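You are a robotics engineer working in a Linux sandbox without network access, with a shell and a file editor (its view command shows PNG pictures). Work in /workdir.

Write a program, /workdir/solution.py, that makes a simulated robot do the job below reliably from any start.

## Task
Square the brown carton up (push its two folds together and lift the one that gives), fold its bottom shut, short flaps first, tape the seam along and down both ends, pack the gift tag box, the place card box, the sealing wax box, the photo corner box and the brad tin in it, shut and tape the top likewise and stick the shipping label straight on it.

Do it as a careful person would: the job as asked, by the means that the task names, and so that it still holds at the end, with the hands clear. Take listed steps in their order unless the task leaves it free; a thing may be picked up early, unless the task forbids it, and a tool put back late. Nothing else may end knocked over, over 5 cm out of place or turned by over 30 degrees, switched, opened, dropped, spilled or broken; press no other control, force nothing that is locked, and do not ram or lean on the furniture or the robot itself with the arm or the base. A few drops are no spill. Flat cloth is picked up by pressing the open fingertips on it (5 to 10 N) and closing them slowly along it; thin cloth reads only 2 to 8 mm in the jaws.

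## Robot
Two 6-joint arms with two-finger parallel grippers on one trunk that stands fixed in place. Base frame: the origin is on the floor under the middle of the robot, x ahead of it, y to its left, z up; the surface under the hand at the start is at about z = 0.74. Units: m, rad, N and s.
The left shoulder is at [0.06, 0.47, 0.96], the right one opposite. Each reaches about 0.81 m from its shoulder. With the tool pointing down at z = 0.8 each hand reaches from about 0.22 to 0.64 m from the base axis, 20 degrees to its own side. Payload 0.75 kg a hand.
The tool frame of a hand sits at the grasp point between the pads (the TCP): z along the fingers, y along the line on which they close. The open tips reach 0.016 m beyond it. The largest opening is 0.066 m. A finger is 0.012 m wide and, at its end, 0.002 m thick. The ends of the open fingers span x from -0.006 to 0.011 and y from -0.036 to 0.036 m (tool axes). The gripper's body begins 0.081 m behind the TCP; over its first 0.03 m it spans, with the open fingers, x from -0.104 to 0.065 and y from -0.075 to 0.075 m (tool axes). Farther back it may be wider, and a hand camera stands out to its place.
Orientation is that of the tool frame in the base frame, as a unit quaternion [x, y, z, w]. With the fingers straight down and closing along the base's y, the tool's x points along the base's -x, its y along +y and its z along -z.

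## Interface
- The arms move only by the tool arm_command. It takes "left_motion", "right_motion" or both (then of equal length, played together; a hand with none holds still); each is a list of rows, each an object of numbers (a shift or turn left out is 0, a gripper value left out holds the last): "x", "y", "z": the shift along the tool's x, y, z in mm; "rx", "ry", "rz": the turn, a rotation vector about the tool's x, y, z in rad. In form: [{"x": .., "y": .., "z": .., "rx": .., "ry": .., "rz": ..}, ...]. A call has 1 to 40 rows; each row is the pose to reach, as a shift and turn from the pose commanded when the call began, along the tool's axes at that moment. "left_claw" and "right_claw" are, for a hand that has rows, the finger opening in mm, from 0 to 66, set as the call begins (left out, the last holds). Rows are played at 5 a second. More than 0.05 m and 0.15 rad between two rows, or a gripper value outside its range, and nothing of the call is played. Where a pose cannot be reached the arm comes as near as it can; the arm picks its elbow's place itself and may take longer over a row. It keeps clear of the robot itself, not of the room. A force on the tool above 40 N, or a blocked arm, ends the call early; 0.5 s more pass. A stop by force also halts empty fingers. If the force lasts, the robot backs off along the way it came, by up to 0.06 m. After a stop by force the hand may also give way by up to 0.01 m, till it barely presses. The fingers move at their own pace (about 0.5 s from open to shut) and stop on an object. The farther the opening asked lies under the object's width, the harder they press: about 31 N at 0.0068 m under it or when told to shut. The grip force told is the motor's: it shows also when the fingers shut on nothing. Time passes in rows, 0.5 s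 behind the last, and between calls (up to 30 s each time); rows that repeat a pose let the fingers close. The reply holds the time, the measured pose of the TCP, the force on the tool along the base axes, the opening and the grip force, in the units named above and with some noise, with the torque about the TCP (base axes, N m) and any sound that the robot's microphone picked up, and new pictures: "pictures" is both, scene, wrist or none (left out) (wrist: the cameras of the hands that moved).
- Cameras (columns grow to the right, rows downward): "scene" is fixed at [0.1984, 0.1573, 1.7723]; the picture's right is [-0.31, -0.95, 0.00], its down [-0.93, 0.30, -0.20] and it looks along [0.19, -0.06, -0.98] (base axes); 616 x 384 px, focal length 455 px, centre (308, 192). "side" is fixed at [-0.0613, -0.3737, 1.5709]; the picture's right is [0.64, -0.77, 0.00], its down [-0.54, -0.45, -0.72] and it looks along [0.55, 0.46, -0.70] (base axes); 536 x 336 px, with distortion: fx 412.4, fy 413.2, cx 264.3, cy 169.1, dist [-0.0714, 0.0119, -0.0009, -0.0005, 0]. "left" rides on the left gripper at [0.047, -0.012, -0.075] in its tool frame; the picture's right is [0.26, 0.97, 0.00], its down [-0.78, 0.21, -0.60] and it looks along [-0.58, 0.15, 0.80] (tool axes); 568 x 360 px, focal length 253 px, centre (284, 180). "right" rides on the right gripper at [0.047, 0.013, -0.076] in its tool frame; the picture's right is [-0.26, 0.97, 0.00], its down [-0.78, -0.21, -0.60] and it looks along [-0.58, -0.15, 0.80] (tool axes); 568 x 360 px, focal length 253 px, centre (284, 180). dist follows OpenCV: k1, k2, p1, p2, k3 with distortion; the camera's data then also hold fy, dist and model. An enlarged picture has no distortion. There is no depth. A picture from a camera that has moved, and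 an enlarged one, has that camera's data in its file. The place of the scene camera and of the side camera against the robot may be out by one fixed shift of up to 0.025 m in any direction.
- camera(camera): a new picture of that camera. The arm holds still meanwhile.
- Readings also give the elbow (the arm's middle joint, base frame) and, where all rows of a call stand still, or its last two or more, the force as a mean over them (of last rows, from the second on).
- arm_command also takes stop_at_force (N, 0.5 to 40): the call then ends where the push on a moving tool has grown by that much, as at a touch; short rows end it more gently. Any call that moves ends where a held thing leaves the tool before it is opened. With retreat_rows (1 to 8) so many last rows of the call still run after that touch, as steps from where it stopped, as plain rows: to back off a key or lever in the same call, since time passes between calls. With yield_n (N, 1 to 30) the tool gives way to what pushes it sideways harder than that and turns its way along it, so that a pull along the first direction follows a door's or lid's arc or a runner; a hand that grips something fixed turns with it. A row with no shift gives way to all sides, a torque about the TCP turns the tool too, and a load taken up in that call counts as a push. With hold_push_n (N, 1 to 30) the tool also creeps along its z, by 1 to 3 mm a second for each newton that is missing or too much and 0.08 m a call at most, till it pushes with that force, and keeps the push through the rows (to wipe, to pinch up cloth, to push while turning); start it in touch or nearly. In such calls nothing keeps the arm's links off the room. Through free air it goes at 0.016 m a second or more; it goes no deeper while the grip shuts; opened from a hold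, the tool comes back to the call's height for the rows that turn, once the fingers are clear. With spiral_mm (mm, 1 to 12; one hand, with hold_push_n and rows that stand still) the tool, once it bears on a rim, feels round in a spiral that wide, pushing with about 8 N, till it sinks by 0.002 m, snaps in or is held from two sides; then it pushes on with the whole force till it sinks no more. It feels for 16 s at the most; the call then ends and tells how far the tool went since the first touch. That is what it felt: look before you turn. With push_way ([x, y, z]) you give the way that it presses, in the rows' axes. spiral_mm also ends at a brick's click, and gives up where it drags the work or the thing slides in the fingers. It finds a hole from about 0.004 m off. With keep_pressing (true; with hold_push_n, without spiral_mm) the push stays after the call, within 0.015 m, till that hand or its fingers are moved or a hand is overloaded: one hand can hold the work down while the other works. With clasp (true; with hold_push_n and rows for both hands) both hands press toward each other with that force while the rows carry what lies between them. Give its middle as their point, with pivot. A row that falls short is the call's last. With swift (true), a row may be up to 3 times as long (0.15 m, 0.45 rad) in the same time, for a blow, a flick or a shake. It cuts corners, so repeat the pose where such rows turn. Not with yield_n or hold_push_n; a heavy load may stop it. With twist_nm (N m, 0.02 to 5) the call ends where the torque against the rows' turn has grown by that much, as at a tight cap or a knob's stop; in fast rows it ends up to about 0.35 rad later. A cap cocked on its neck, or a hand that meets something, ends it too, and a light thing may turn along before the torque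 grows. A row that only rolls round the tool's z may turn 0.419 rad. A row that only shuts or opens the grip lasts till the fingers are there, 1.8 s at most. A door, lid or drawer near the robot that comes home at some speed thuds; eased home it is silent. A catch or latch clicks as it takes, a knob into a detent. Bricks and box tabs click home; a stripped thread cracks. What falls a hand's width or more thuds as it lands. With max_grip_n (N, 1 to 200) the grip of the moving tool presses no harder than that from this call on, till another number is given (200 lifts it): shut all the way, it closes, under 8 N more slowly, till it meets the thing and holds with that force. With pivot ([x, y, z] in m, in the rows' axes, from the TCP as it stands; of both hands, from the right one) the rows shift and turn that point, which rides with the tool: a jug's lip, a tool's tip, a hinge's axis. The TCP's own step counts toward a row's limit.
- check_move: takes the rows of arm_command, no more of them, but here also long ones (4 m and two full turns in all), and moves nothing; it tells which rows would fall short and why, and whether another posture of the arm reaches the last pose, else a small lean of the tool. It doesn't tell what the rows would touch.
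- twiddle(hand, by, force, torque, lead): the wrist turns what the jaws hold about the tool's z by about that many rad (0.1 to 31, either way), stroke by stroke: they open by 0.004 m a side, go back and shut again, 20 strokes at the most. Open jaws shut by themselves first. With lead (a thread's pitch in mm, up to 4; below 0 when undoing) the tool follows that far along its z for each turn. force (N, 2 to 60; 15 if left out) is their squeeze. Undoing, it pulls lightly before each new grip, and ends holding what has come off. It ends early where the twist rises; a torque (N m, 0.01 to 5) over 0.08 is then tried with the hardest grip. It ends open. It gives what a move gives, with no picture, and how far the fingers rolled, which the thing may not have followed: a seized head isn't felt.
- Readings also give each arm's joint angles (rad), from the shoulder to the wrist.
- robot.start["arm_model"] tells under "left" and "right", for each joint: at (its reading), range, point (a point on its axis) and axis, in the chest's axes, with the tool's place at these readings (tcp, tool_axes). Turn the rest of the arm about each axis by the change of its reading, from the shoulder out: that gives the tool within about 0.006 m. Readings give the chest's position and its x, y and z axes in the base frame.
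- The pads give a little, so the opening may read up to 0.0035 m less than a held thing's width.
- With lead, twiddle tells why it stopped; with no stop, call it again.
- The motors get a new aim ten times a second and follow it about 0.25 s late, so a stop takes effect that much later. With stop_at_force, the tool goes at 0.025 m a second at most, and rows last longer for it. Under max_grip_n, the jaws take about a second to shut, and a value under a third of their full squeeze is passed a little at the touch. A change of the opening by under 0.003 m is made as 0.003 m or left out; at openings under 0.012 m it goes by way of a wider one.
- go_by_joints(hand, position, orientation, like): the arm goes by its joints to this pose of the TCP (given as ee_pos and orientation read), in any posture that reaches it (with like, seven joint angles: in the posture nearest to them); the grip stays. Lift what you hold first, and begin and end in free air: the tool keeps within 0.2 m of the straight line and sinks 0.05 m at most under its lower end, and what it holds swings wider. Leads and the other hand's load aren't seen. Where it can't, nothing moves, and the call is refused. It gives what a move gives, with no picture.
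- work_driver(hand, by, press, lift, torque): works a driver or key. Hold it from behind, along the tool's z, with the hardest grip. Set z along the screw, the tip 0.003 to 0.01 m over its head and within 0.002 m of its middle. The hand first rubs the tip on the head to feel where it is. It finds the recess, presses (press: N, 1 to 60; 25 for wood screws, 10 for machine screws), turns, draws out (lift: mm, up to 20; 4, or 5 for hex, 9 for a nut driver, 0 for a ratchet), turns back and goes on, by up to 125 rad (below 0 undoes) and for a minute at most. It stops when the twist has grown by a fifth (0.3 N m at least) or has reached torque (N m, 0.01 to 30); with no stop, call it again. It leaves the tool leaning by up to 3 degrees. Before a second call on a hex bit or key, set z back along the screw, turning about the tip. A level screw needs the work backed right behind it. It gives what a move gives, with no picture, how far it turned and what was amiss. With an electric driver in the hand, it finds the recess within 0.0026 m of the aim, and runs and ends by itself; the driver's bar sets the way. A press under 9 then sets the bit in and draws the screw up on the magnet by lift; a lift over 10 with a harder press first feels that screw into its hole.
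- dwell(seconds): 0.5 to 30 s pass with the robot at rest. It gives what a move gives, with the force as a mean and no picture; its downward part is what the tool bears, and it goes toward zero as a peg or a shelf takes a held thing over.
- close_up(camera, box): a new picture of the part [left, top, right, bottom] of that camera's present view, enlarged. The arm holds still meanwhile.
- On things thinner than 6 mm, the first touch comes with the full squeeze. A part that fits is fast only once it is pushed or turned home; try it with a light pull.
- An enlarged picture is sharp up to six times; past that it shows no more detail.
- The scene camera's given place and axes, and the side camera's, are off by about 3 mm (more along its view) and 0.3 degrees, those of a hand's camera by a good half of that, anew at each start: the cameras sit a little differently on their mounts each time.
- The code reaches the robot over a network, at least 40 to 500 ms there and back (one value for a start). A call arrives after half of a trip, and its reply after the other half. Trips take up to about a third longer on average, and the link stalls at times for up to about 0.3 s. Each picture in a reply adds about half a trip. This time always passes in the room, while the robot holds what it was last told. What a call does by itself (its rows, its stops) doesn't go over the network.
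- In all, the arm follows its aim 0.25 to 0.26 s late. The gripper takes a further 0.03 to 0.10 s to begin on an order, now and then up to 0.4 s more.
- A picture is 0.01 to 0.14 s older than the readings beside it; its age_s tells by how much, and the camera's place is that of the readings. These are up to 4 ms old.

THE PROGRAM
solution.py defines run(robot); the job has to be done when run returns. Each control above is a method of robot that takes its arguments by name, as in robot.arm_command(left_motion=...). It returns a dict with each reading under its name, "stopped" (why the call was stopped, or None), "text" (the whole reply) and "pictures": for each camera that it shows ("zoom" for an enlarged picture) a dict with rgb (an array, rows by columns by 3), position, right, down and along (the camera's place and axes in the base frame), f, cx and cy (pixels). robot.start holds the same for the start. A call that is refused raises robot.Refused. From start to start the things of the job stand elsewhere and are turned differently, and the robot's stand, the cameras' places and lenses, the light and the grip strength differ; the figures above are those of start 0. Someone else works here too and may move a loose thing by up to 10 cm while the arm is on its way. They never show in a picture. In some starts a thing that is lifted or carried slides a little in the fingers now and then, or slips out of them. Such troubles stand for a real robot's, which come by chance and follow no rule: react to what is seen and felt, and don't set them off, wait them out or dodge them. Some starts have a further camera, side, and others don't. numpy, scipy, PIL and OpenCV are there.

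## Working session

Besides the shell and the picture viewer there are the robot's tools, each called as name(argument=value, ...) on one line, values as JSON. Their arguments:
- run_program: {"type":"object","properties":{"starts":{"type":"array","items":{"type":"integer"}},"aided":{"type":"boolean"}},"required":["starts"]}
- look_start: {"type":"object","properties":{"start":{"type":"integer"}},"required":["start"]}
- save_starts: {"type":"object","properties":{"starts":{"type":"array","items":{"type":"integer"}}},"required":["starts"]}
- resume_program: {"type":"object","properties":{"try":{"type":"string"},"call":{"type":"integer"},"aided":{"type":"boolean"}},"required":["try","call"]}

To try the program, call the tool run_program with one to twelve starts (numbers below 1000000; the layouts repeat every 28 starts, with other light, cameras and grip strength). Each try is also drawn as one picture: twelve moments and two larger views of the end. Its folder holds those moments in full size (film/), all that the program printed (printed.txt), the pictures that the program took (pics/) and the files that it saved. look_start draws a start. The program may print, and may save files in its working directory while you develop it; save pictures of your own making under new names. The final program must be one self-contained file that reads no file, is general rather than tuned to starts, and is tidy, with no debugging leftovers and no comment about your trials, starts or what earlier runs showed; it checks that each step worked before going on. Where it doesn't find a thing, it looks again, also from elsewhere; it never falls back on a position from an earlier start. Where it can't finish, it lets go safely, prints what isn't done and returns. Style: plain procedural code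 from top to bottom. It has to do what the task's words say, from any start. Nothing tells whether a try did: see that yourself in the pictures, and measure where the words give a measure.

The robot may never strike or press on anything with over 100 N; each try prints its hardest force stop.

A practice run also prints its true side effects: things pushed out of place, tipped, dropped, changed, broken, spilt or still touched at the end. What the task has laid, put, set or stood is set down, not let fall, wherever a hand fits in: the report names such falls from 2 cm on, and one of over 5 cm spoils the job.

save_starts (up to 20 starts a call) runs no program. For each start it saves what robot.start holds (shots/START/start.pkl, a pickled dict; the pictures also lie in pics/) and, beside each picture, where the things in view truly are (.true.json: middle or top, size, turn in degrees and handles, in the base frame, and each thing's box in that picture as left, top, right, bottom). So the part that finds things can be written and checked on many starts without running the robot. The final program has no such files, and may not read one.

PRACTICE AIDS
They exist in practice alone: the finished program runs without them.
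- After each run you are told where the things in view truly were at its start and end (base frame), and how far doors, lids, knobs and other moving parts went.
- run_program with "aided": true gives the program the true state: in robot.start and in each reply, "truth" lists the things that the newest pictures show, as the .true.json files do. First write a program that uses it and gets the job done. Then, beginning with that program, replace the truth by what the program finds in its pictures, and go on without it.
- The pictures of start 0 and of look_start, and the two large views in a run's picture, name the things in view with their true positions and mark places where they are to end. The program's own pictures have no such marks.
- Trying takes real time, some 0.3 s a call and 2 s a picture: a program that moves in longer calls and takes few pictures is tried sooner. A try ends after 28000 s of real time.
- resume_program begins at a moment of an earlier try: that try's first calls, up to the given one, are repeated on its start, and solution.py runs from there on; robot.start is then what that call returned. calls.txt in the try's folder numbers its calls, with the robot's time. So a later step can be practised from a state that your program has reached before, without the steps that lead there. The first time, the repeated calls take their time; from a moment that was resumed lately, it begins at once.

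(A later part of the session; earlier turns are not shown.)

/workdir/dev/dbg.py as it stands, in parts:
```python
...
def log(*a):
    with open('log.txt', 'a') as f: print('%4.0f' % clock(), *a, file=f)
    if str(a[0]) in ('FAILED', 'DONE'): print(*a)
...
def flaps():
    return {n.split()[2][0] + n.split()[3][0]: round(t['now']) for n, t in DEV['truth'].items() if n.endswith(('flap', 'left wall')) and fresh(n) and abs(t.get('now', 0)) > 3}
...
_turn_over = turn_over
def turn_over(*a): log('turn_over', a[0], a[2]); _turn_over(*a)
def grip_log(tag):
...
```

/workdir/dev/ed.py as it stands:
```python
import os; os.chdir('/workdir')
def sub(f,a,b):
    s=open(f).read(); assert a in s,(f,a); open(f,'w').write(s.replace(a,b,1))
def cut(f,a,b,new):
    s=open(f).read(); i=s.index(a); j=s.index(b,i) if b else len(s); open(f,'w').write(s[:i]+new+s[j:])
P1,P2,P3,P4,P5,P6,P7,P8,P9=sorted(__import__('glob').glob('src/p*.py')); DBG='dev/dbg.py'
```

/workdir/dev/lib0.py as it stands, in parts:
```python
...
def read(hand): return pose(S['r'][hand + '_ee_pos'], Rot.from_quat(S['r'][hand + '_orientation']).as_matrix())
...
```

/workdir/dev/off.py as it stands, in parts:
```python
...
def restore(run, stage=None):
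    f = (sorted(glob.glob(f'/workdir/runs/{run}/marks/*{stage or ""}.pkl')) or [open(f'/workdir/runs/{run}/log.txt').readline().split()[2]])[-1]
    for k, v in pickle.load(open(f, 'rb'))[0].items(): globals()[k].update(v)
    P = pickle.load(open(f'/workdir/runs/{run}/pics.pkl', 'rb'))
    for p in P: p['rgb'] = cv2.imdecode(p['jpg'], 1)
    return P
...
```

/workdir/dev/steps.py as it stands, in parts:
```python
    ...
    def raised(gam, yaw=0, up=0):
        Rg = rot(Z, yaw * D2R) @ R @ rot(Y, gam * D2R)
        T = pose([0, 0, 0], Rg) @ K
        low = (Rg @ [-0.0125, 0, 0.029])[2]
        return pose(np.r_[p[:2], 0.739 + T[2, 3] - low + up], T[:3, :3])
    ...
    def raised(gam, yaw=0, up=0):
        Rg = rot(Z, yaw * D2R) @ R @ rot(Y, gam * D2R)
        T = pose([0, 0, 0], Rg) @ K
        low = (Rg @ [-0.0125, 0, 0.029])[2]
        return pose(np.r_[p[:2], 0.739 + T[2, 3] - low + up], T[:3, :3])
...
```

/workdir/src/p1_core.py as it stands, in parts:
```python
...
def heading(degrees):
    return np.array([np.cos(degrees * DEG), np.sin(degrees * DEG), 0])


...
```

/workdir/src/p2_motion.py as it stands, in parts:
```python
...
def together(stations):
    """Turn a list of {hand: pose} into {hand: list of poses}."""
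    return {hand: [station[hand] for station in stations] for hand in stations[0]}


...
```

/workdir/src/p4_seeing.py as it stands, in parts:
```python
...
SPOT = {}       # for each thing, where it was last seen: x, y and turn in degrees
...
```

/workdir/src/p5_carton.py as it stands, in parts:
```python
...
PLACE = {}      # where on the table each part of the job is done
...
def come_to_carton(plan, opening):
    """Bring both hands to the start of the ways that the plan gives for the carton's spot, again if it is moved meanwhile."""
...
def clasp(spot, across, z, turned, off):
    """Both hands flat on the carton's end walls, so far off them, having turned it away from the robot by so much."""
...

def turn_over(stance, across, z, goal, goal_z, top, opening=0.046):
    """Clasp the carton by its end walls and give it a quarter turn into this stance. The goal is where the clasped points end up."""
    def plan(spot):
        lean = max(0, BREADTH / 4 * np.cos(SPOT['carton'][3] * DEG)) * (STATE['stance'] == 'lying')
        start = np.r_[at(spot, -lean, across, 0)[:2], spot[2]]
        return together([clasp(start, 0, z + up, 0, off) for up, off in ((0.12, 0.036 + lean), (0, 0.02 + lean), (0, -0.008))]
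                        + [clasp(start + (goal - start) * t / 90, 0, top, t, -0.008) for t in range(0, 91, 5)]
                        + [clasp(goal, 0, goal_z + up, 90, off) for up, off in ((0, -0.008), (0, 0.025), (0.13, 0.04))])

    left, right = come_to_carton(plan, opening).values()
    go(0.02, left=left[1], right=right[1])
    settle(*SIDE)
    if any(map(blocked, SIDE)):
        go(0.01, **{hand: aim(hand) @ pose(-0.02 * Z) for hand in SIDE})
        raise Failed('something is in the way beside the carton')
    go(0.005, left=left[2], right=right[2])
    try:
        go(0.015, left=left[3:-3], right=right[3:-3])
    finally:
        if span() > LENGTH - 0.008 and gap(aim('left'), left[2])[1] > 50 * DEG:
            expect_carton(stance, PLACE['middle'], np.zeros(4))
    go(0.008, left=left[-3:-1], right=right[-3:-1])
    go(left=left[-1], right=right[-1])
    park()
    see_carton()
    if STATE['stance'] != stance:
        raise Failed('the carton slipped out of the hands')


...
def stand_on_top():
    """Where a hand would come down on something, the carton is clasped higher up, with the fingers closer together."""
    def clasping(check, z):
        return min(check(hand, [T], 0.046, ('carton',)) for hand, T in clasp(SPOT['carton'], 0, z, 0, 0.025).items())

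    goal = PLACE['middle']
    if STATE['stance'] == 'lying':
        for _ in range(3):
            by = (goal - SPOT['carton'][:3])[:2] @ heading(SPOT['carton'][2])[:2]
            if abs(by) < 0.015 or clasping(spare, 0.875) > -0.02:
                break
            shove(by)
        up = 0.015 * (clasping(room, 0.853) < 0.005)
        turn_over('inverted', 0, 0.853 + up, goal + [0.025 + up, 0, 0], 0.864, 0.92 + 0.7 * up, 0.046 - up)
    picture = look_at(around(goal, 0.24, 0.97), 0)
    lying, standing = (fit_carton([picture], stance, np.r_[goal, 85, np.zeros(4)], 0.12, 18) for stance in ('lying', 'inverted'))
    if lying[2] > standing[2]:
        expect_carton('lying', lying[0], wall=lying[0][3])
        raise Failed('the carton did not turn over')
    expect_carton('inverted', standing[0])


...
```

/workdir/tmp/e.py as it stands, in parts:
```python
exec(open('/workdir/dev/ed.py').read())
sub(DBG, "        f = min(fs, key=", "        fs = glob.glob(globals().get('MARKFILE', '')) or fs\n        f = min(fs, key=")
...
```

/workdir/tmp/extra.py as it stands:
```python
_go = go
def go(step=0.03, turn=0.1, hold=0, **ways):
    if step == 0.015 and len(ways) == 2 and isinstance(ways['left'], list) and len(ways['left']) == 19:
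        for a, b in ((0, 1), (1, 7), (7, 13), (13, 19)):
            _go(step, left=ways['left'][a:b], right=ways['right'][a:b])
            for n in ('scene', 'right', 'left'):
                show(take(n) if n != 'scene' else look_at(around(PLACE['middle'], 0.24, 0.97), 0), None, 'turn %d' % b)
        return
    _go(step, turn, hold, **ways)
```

View /workdir/tmp/a.png

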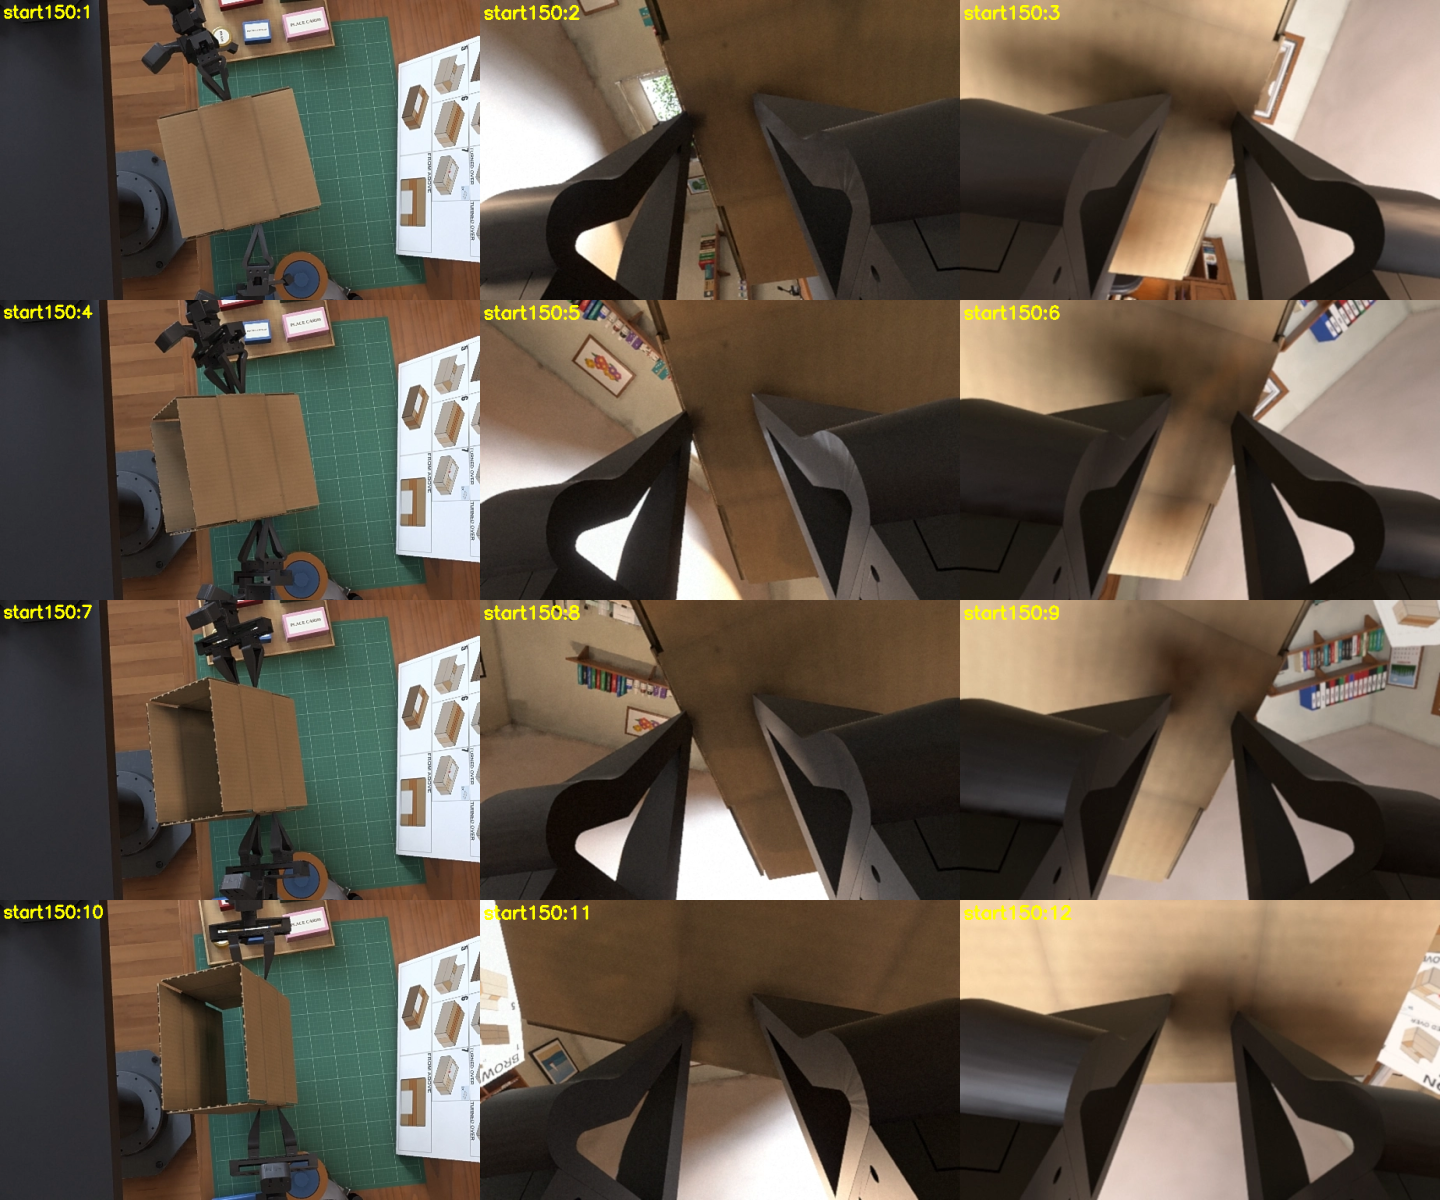

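```bash
cd /workdir && rm tmp/extra.py && cat dev/off.py && cat > tmp/cl.py <<'EOF'
exec(open('/workdir/dev/off.py').read())
import glob
for d in sorted(glob.glob('/workdir/runs/16[267]_start*')):
    run=os.path.basename(d)
    try: P=restore(run,'stand_on_top')
    except Exception as e: print(run,e); continue
    def clasping(check, z, spot=None):
        return [round(check(hand, [T], 0.046, ('carton',))*1000) for hand, T in clasp(SPOT['carton'] if spot is None else spot, 0, z, 0, 0.025).items()]
    goal=PLACE['middle']
    by=(goal - SPOT['carton'][:3])[:2] @ heading(SPOT['carton'][2])[:2]
    print(run, int(run.split('start')[1])%28, np.round(SPOT['carton'][:4]*[1000,1000,1,1]), 'by %.0f'%(by*1000), 'room', clasping(room,0.853), clasping(room,0.868), 'spare', clasping(spare,0.875))
EOF
python3 tmp/cl.py
```

```text
import sys, pickle, glob, time
from PIL import Image
for _f in sorted(glob.glob('/workdir/src/p*.py')): exec(compile(open(_f).read(), _f, 'exec'))
np.set_printoptions(precision=4, suppress=True, linewidth=200)
for h in SIDE: ARM[h] = dict(offset=np.zeros(6), q=HOME.copy(), way=np.zeros(6), bias=np.zeros(6), lag=LAG.copy(), seen=[], load=NO_FORCE, push=NO_FORCE, held=np.zeros((0, 3)), opening=0.066)
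DBG = False
def conv(name, shot, q=None):
    p = dict(camera=name, rgb=shot['rgb'], f=shot['f'], centre=np.array([shot['cx'], shot['cy']]) - 0.5, told=pose(shot['position'], frame(shot['along'], np.asarray(shot['right']))), joints=q)
    CAMERA.setdefault(name, dict(error=np.eye(4), balance=None)); p['pose'] = camera_pose(p); return p
def save(im, f='/workdir/tmp/a.png'): Image.fromarray(np.ascontiguousarray(im)).save(f)
def tile(ims, cols, w=380):
    ims = [cv2.resize(i, (w, int(w * 0.625)), interpolation=cv2.INTER_AREA) for i in ims]; ims += [ims[0] * 0] * (-len(ims) % cols)
    return np.vstack([np.hstack(ims[k:k + cols]) for k in range(0, len(ims), cols)])
def calib(run, views=None, verbose=True):
    CAMERA.clear()
    for h in SIDE: ARM[h]['offset'] = np.zeros(6); MOUNT[h] = np.eye(4)
    d = pickle.load(open(run + '/data.pkl', 'rb')); t = time.time()
    P = {k: conv('scene', d[k]) for k in ('scene', 'mat', 'gun', 'tray')}; CAMERA['scene']['whole'] = P['scene']
    V = [conv(h, s, q) for i, (h, q, s) in enumerate(d['views']) if views is None or i % 6 in views]
    balance_on_mat([P['mat']])
    for h in SIDE: balance_on_mat([v for v in V if v['camera'] == h])
    mat = find_mat(P['scene'])
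    for v in V + [P['mat']]: v['marks'] = grid_marks(v)
    R = {h: calibrate_arm(h, [v for v in V if v['camera'] == h], mat) for h in SIDE}
    grid = join_arms({h: R[h][0] for h in SIDE}); s = calibrate_scene(P['mat'], V, mat, grid)
    for p in P.values(): p['pose'] = camera_pose(p)
    if verbose:
        print(run[5:], 'L', np.round(ARM['left']['offset'] / DEG, 1), 'R', np.round(ARM['right']['offset'] / DEG, 1), 'grid', np.round(grid % 0.05 * 1000, 1), 'apart', np.round(wrap(R['left'][0] - R['right'][0], .05) * 1000), 'scene', np.round((P['mat']['pose'] - P['mat']['told'])[:3, 3] * 1000), round(s, 2), 'good', [int(R[h][1]) for h in SIDE], 't%.0f' % (time.time() - t))
    return d, P, V, grid
def rect(p, z, x0, x1, y0, y1, res=0.0005, grid=0.02):
    xs = np.arange(x1, x0, -res); ys = np.arange(y1, y0, -res)
    u = project(p, corners(xs, ys, (z,))).reshape(len(xs), len(ys), 2).astype(np.float32)
    im = cv2.remap(p['rgb'], u[..., 0], u[..., 1], cv2.INTER_CUBIC)
    for x in np.arange(np.ceil(x0 / grid) * grid, x1, grid) if grid else []:
        r = int(round((x1 - x) / res)); im[r:r + 1, ::5] = (255, 255, 0); cv2.putText(im, f'{x:.2f}', (0, r), 0, 0.35, (255, 255, 0))
    for y in np.arange(np.ceil(y0 / grid) * grid, y1, grid) if grid else []:
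        c = int(round((y1 - y) / res)); im[::5, c:c + 1] = (255, 255, 0); cv2.putText(im, f'{y:.2f}', (c, 10), 0, 0.3, (255, 255, 0))
    return im
def restore(run, stage=None):
    f = (sorted(glob.glob(f'/workdir/runs/{run}/marks/*{stage or ""}.pkl')) or [open(f'/workdir/runs/{run}/log.txt').readline().split()[2]])[-1]
    for k, v in pickle.load(open(f, 'rb'))[0].items(): globals()[k].update(v)
    P = pickle.load(open(f'/workdir/runs/{run}/pics.pkl', 'rb'))
    for p in P: p['rgb'] = cv2.imdecode(p['jpg'], 1)
    return P
def outline(p, parts, im=None, c=(255, 0, 255)):
    im = p['rgb'].copy() if im is None else im; L = paint(p, parts); im[cv2.dilate(L, np.ones((2, 2), np.uint8)) != cv2.erode(L, np.ones((2, 2), np.uint8))] = c; return imTraceback (most recent call last):
  File "/workdir/tmp/cl.py", line 4, in <module>
    run=os.path.basename(d)
        ^^
NameError: name 'os' is not defined. Did you forget to import 'os'?
```

```bash
cd /workdir && sed -i 's/^import glob/import glob, os/' tmp/cl.py && python3 tmp/cl.py | sort -k2,2n | cut -c5-; grep -n "BLOCKS\['tape gun'\]\|def keep_clear\|def block" -A6 src/p4_seeing.py | head -40
```

```text
start140 0 [395.  39.  96.  78.] by 11 room [15, 1] [28, 4] spare [244, 29]
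start168 0 [387.  37.  97.  78.] by 11 room [16, -1] [28, 9] spare [243, 87]
start141 1 [393.   5.  99.  76.] by 37 room [11, 13] [26, 22] spare [243, 177]
start142 2 [374. 115.  92.  75.] by 29 room [7, 31] [22, 38] spare [232, 243]
start143 3 [389. 121. 100.  80.] by 22 room [11, -2] [26, -2] spare [244, -16]
start146 6 [401. -61. 100.  80.] by 13 room [26, 0] [36, 6] spare [242, 47]
start147 7 [363.  24.  96.  76.] by 17 room [7, 16] [22, 27] spare [232, 220]
start120 8 [392. 103.  84.  75.] by 14 room [17, 17] [29, 19] spare [244, 185]
start121 9 [403. -43.  95.  80.] by 1 room [12, 7] [27, 19] spare [243, 205]
start122 10 [439.  30.  97.  75.] by 12 room [16, 5] [29, 10] spare [244, 125]
start150 10 [438.  25.  97.  80.] by 21 room [18, 0] [30, 9] spare [243, 122]
start123 11 [339.  45.  97.  79.] by 13 room [-2, 29] [13, 36] spare [160, 244]
start124 12 [386.  37.  93.  74.] by 48 room [7, 24] [22, 30] spare [232, 244]
start125 13 [403.  -2.  93.  75.] by 15 room [21, 10] [32, 15] spare [243, 163]
start126 14 [373. 111.  92.  80.] by 43 room [7, 16] [22, 19] spare [232, 149]
start154 14 [359. 115.  93.  76.] by 37 room [11, 19] [26, 28] spare [245, 227]
start127 15 [375. 126.  90.  78.] by 25 room [7, 25] [22, 37] spare [232, 243]
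start155 15 [384. 106. 102.  75.] by 38 room [11, 16] [24, 22] spare [225, 174]
start128 16 [372. 115.  97.  73.] by 28 room [11, 9] [26, 9] spare [244, 74]
start156 16 [382. 113.  93.  80.] by 32 room [7, 16] [22, 18] spare [232, 143]
start129 17 [379.  -8.  81.  77.] by 15 room [16, 26] [28, 29] spare [244, 243]
start130 18 [420.  61.  87.  76.] by 33 room [8, 23] [21, 29] spare [221, 243]
start131 19 [ 424. -102.   91.   76.] by 16 room [22, 26] [32, 31] spare [243, 244]
start159 19 [428. -98.  92.  77.] by 14 room [14, 18] [27, 25] spare [243, 244]
start132 20 [384.  19.  96.  80.] by 25 room [11, 34] [26, 46] spare [243, 244]
start133 21 [393. 137. 100.  76.] by 52 room [11, 34] [26, 47] spare [244, 244]
start134 22 [362.  69.  90.  76.] by 33 room [8, 22] [22, 35] spare [233, 243]
start135 23 [363.  52.  95.  76.] by 46 room [11, 16] [26, 24] spare [244, 235]
start136 24 [397.  60.  96.  80.] by 41 room [11, 25] [26, 38] spare [244, 244]
start164 24 [374.  10.  95.  76.] by 8 room [11, 2] [26, 9] spare [243, 129]
start137 25 [432. -94. 100.  76.] by 7 room [17, 7] [29, 7] spare [243, 55]
start165 25 [ 378. -111.   85.   78.] by 24 room [26, 15] [39, 18] spare [243, 177]
start138 26 [379. 111.  99.  80.] by 35 room [11, 8] [26, 8] spare [244, 60]
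start166 26 [375. 111.  89.  77.] by 38 room [7, 23] [22, 32] spare [232, 243]
start139 27 [382. -38.  88.  76.] by -2 room [11, 34] [26, 47] spare [244, 244]
start167 27 [418. -47.  93.  75.] by 2 room [18, 21] [30, 22] spare [243, 179]
```

```bash
cd /workdir && awk '$1>176 && $1<275' runs/167_start150/moves.txt | cut -c1-100 | sed 's/push \[0. 0. 0.\] //' | head -50; grep -l "in the way beside" runs/16[267]*/log.txt; for r in 166_start140 167_start168 167_start146 166_start143; do echo $r; t=$(grep "MARK stand_on_top" runs/$r/log.txt | awk '{print $1}'); awk -v t=$t '$1>t && $1<t+60 && / 85[0-9]\] /' runs/$r/moves.txt | sed 's/push \[0. 0. 0.\] //' | tail -4; done
```

```text
 177.5 104 l [424 173 973] err [-2.4 -1.1 -1.7] F [-0. -0.  4.] w46.4
 177.5 104 r [ 464 -136  973] err [0.2 0.7 0.4] F [-6. -2.  4.] w46.0
 180.0 106 l [426 157 853] err [ 0.9 -0.1  1.6] F [-5.  4.  7.] w46.4
 180.0 106 r [ 462 -120  853] err [2.  0.8 9.2] F [-9. -4. 14.] w46.0
 181.1 107 l [426 157 853] err [-0.7 -0.3 -2.3] F [ 2. -1.  3.] w46.4
 181.1 107 r [ 462 -120  853] err [2.2 1.7 8.6] F [-11.  -7.  23.] w46.0
 181.9 108 l [426 157 853] err [-1. -0. -1.] F [-6.  1.  6.] w46.4
 181.9 108 r [ 462 -120  853] err [1.4 1.3 8.3] F [ 3. -1. 30.] w46.0
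 182.8 109 r [ 462 -120  853] err [1.4 1.3 8.3] F [-2. -1. 35.] w46.0
 184.9 110 l [430 123 853] err [6.9 7.7 3.8] F [-8. 13. 10.] w45.8
 184.9 110 r [457 -86 853] err [ 17.2 -12.8   8.8] F [ -8. -18.  34.] w46.2
 190.3 111 l [470 152 916] err [ 3.   7.6 -1.5] F [-12.   7.   3.] w46.4
 190.3 111 r [470 -59 916] err [  1.2  -9.2 -33.8] F [ -9. -10.   4.] w46.0
 193.4 112 l [470 185 860] err [-1.2 -0.7  1.4] F [10. -4. -9.] w46.4
 193.4 112 r [470 -92 860] err [ -6.2  -3.8 -27.9] F [  9.   5. -10.] w46.0
 195.1 113 l [470 200 990] err [ 1.2  0.8 -2.3] F [-1. -0. -7.] w46.4
 195.1 113 r [ 470 -107  990] err [ -0.5  -0.6 -28.8] F [ 0. -0. -7.] w46.0
 216.6 125 l [479 181 973] err [ 0.1 -1.6  1.1] F [-6.  2.  3.] w46.4
 216.6 125 r [ 479 -124  973] err [-0.   1.  -0.4] F [-8. -2.  4.] w46.0
 219.3 127 l [479 165 853] err [ 0.5 -1.2  0.9] F [-9.  3.  7.] w46.4
 219.3 127 r [ 479 -108  853] err [2.6 1.2 9.5] F [-10.  -5.  14.] w46.0
 220.2 128 l [479 165 853] err [-0.9  1.1 -0.8] F [-9.  2.  7.] w46.4
 221.1 129 l [479 165 853] err [ 0.9 -1.3  1.3] F [-1.  1. -7.] w46.4
 221.9 130 l [479 165 853] err [ 0.7  2.1 -0.2] F [ 3. -1.  3.] w46.4
 223.1 131 l [475 185 853] err [0.1 0.4 0.3] F [ 9. -3. -9.] w46.4
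 223.1 131 r [ 475 -128  853] err [1.6 1.8 9. ] F [ 9.  4. -4.] w46.0
 224.8 132 r [ 477 -126 1000] err [-0.2 -3.2  9.7] F [ 0. -1. -7.] w46.0
 231.0 135 l [475 185 993] err [-4.9  3.6 19.2] F [-0. -0. -7.] w46.4
 246.0 142 l [479 181 973] err [ 0.1 -1.   0.5] F [-5.  1.  4.] w46.4
 246.0 142 r [ 478 -124  973] err [ 0.5  0.5 -0.6] F [-6. -2.  4.] w46.0
 248.6 144 l [479 165 853] err [-0.2  0.7  1.1] F [-9.  3.  5.] w46.4
 248.6 144 r [ 478 -108  853] err [1.7 0.2 8.4] F [-9. -5. 14.] w46.0
 249.5 145 r [ 478 -108  853] err [3.9 0.3 8.6] F [-11.  -7.  23.] w46.0
 250.5 146 r [ 478 -108  853] err [2.7 0.9 8.8] F [ 3.  1. 25.] w46.0
 251.3 147 r [ 478 -108  853] err [1.8 0.8 8.1] F [ 0.  0. 32.] w46.0
 253.4 148 l [479 134 853] err [10.9 15.   1. ] F [-13.  19.   9.] w45.5
 253.4 148 r [478 -76 853] err [ 16.3 -15.5   9.6] F [-11. -21.  32.] w47.5
 258.7 149 l [470 152 916] err [ 4.6  5.5 -0.8] F [-11.   7.   4.] w46.4
 258.7 149 r [470 -59 916] err [ -2.3  -7.8 -35.3] F [-11.  -8.   4.] w46.0
 261.8 150 l [470 185 860] err [-0.3 -0.7  1.5] F [11. -3. -9.] w46.4
 261.8 150 r [470 -92 860] err [ -6.   -4.5 -30.1] F [ 9.  6. -9.] w46.0
 263.4 151 l [470 200 990] err [ 0.9 -1.8  0.8] F [-2. -0. -6.] w46.4
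 263.4 151 r [ 470 -107  990] err [  1.1  -1.1 -28.6] F [-0. -1. -6.] w46.0
runs/162_start122/log.txt
runs/166_start140/log.txt
runs/166_start143/log.txt
runs/167_start146/log.txt
runs/167_start150/log.txt
runs/167_start168/log.txt
166_start140
 203.9 123 r [ 415 -108  853] err [-1.3  0.4 -2. ] F [4. 1. 3.] w45.5
 204.8 124 r [ 415 -108  853] err [ 2.4 -1.5  1.4] F [-4. -0. -6.] w45.5
 207.2 125 l [388 137 853] err [ 6.3  8.3 -0.9] F [-9. 20. 10.] w45.2
 207.2 125 r [411 -72 853] err [10.7 -7.8  5.5] F [ -8. -19.  11.] w45.7
167_start168
 196.1 114 l [376 170 853] err [ 0.3 -0.  -0. ] F [-4.  2. -8.] w45.9
 197.0 115 r [ 408 -111  853] err [ 0.5 -0.  -0.8] F [-7. -1.  6.] w46.5
 199.4 116 l [380 134 853] err [10.8  9.   6.3] F [-10.  22.  15.] w44.4
 199.4 116 r [404 -75 853] err [ 16.4 -13.6   4.2] F [ -5. -18.   9.] w47.1
167_start146
 170.7 113 r [ 431 -205  853] err [ 0.6 -0.9 -1.2] F [-10.  -0.   6.] w45.9
 171.6 114 r [ 431 -205  853] err [0.3 0.8 0.9] F [ 10.   0. -10.] w45.9
 173.6 115 l [388  36 853] err [8.7 7.9 1.5] F [-10.  22.  11.] w45.3
 173.6 115 r [ 425 -171  853] err [ 9.8 -9.6  7.9] F [  3. -12.  -2.] w46.5
166_start143
 189.0 115 l [369 252 853] err [1.2 0.4 1.5] F [-4.  2.  7.] w45.8
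 189.0 115 r [420 -23 853] err [ 0.6  3.  13.7] F [-10.  -6.  17.] w45.6
 189.8 116 l [369 252 853] err [-0.2 -0.  -1.8] F [4. 2. 0.] w45.8
```

```bash
cd /workdir && cat > tmp/e1.py <<'EOF'
exec(open('/workdir/dev/ed.py').read())
sub(P5, '''def turn_over(stance, across, z, goal, goal_z, top, opening=0.046):
    """Clasp the carton by its end walls and give it a quarter turn into this stance. The goal is where the clasped points end up."""
''', '''def turn_over(stance, across, z, goal, goal_z, top, raised=0.0):
    """Clasp the carton by its end walls and give it a quarter turn into this stance. The goal is where the clasped points end up.

    A raised clasp is farther from the carton's middle and has the fingers closer together, so it is made firmer."""
''')
sub(P5, '''        return together([clasp(start, 0, z + up, 0, off) for up, off in ((0.12, 0.036 + lean), (0, 0.02 + lean), (0, -0.008))]
                        + [clasp(start + (goal - start) * t / 90, 0, top, t, -0.008) for t in range(0, 91, 5)]
                        + [clasp(goal, 0, goal_z + up, 90, off) for up, off in ((0, -0.008), (0, 0.025), (0.13, 0.04))])

    left, right = come_to_carton(plan, opening).values()
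''', '''        end, firm = goal + 0.7 * raised * X, 0.4 * raised
        return together([clasp(start, 0, z + up, 0, off) for up, off in ((0.12, 0.036 + lean), (raised, 0.02 + lean), (0.7 * raised, -0.008))]
                        + [clasp(start + (end - start) * t / 90, 0, top + raised / 2, t, -0.008 - firm * t / 90) for t in range(0, 91, 5)]
                        + [clasp(end, 0, goal_z + up, 90, off) for up, off in ((0, -0.008 - firm / 2), (0, 0.025), (0.13, 0.04))])

    left, right = come_to_carton(plan, 0.046 - 0.8 * raised).values()
''')
sub(P5, '''        up = 0.015 * (clasping(room, 0.853) < 0.005)
        turn_over('inverted', 0, 0.853 + up, goal + [0.025 + up, 0, 0], 0.864, 0.92 + 0.7 * up, 0.046 - up)
''', '''        turn_over('inverted', 0, 0.853, goal + [0.025, 0, 0], 0.864, 0.92, 0.015 * (clasping(room, 0.853) < 0.006))
''')
sub(P5, '''    """Where a hand would come down on something, the carton is clasped higher up, with the fingers closer together."""
''', '''    """Stand the carton on its top flaps. Where a hand would come down on something, the clasp is raised."""
''')
sub(DBG, "log('turn_over', a[0], a[2])", "log('turn_over', a[0], a[6:])")
EOF
python3 tmp/e1.py && ./mk 1 && ./mc 166_start143 | head -4 && ./mc 167_start146 | head -4 && ./mc 166_start140 | head -4
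```

```text
look_round:43 square_up:43 stand_on_top:86 fold_shut:163 lay_strip:212 turn_round:290 lay_strip2:323 stand_upright:402 pack:450 fold_shut2:567 lay_strip3:614 turn_round2:709 lay_strip4:743 stick_label:820 end:912 tidy_gun:912
look_round:43 square_up:43 stand_on_top:88 fold_shut:122 lay_strip:183 turn_round:263 lay_strip2:287 stand_upright:367 pack:416 fold_shut2:535 lay_strip3:633 turn_round2:711 lay_strip4:743 stick_label:822 end:911 tidy_gun:911
look_round:43 square_up:43 stand_on_top:97 fold_shut:132 lay_strip:201 turn_round:281 lay_strip2:317 stand_upright:394 pack:443
```

resume_program(try="167_start150", call=77)

```text
start 150: the program ran to its end; ended at 160 s after 20 calls; force stops 0; side effects: none; picture: runs/172_start150/film.png
truly, at the start (base frame, m): brown carton middle [0.494, 0.116, 0.742], turned -87.0 degrees; gift tag box middle [0.609, 0.429, 0.759], turned -90.0 degrees; brown carton inside top [0.452, 0.114, 0.818], turned -87.0 degrees; place card box middle [0.615, 0.34, 0.76], turned -84.0 degrees; sealing wax box middle [0.474, 0.421, 0.757], turned -84.0 degrees; photo corner box middle [0.505, 0.333, 0.758], turned -90.0 degrees; brad tin middle [0.425, 0.328, 0.756], turned -87.0 degrees; shipping label middle [0.566, -0.38, 0.815], turned -105.0 degrees; brown carton back bottom flap middle [0.415, -0.038, 0.751], turned to 0.0 degrees (shut 90.0, open 0.0); brown carton front bottom flap middle [0.408, 0.112, 0.742], turned to 0.0 degrees (shut 90.0, open 0.0); brown carton left bottom flap middle [0.41, 0.147, 0.748], turned to 0.0 degrees (shut 90.0, open 0.0); brown carton back wall middle [0.501, -0.034, 0.751], turned to 178.0 degrees (shut 90.0, open 0.0); order tray middle [0.527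, 0.379, 0.745], turned -87.0 degrees; brown carton left wall middle [0.493, 0.151, 0.748], turned to 2.0 degrees (shut 90.0, open 0.0); blue tape gun middle [0.506, -0.221, 0.769], turned 3.0 degrees; brown carton left top flap middle [0.575, 0.155, 0.748], turned to 0.0 degrees (shut 90.0, open 0.0)
truly, at the end (base frame, m): brown carton middle [0.354, 0.049, 0.864], turned -90.0 degrees; gift tag box middle [0.609, 0.429, 0.759], turned -90.0 degrees; brown carton inside top [0.431, 0.049, 0.906], turned -90.0 degrees; place card box middle [0.615, 0.34, 0.76], turned -84.0 degrees; sealing wax box middle [0.474, 0.421, 0.757], turned -84.0 degrees; photo corner box middle [0.505, 0.333, 0.758], turned -90.0 degrees; brad tin middle [0.425, 0.328, 0.756], turned -87.0 degrees; shipping label middle [0.566, -0.38, 0.815], turned -105.0 degrees
truly, parts that move: brown carton back bottom flap turns from 90 (shut) to 0 (open) degrees: 0 at the start, 0 to 0 on the way, 0 at the end; brown carton front bottom flap turns from 90 (shut) to 0 (open) degrees: 0 at the start, 0 to 0.2 on the way, 0.2 at the end; brown carton left bottom flap turns from 90 (shut) to 0 (open) degrees: 0 at the start, 0 to 0 on the way, -0 at the end; brown carton back wall turns from 90 (shut) to 0 (open) degrees: 178 at the start, 89.5 to 178 on the way, 90.5 at the end; brown carton left wall turns from 90 (shut) to 0 (open) degrees: 2 at the start, 2 to 90.5 on the way, 89.5 at the end; brown carton left top flap turns from 90 (shut) to 0 (open) degrees: 0 at the start, 0 to 0 on the way, -0 at the end; brown carton back top flap turns from 90 (shut) to 0 (open) degrees: 0.1 at the start, 0 to 0.1 on the way, 0 at the end; brown carton front top flap turns from 90 (shut) to 0 (open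) degrees: 0 at the start, 0 to 0 on the way, 0 at the end
DONE []
```

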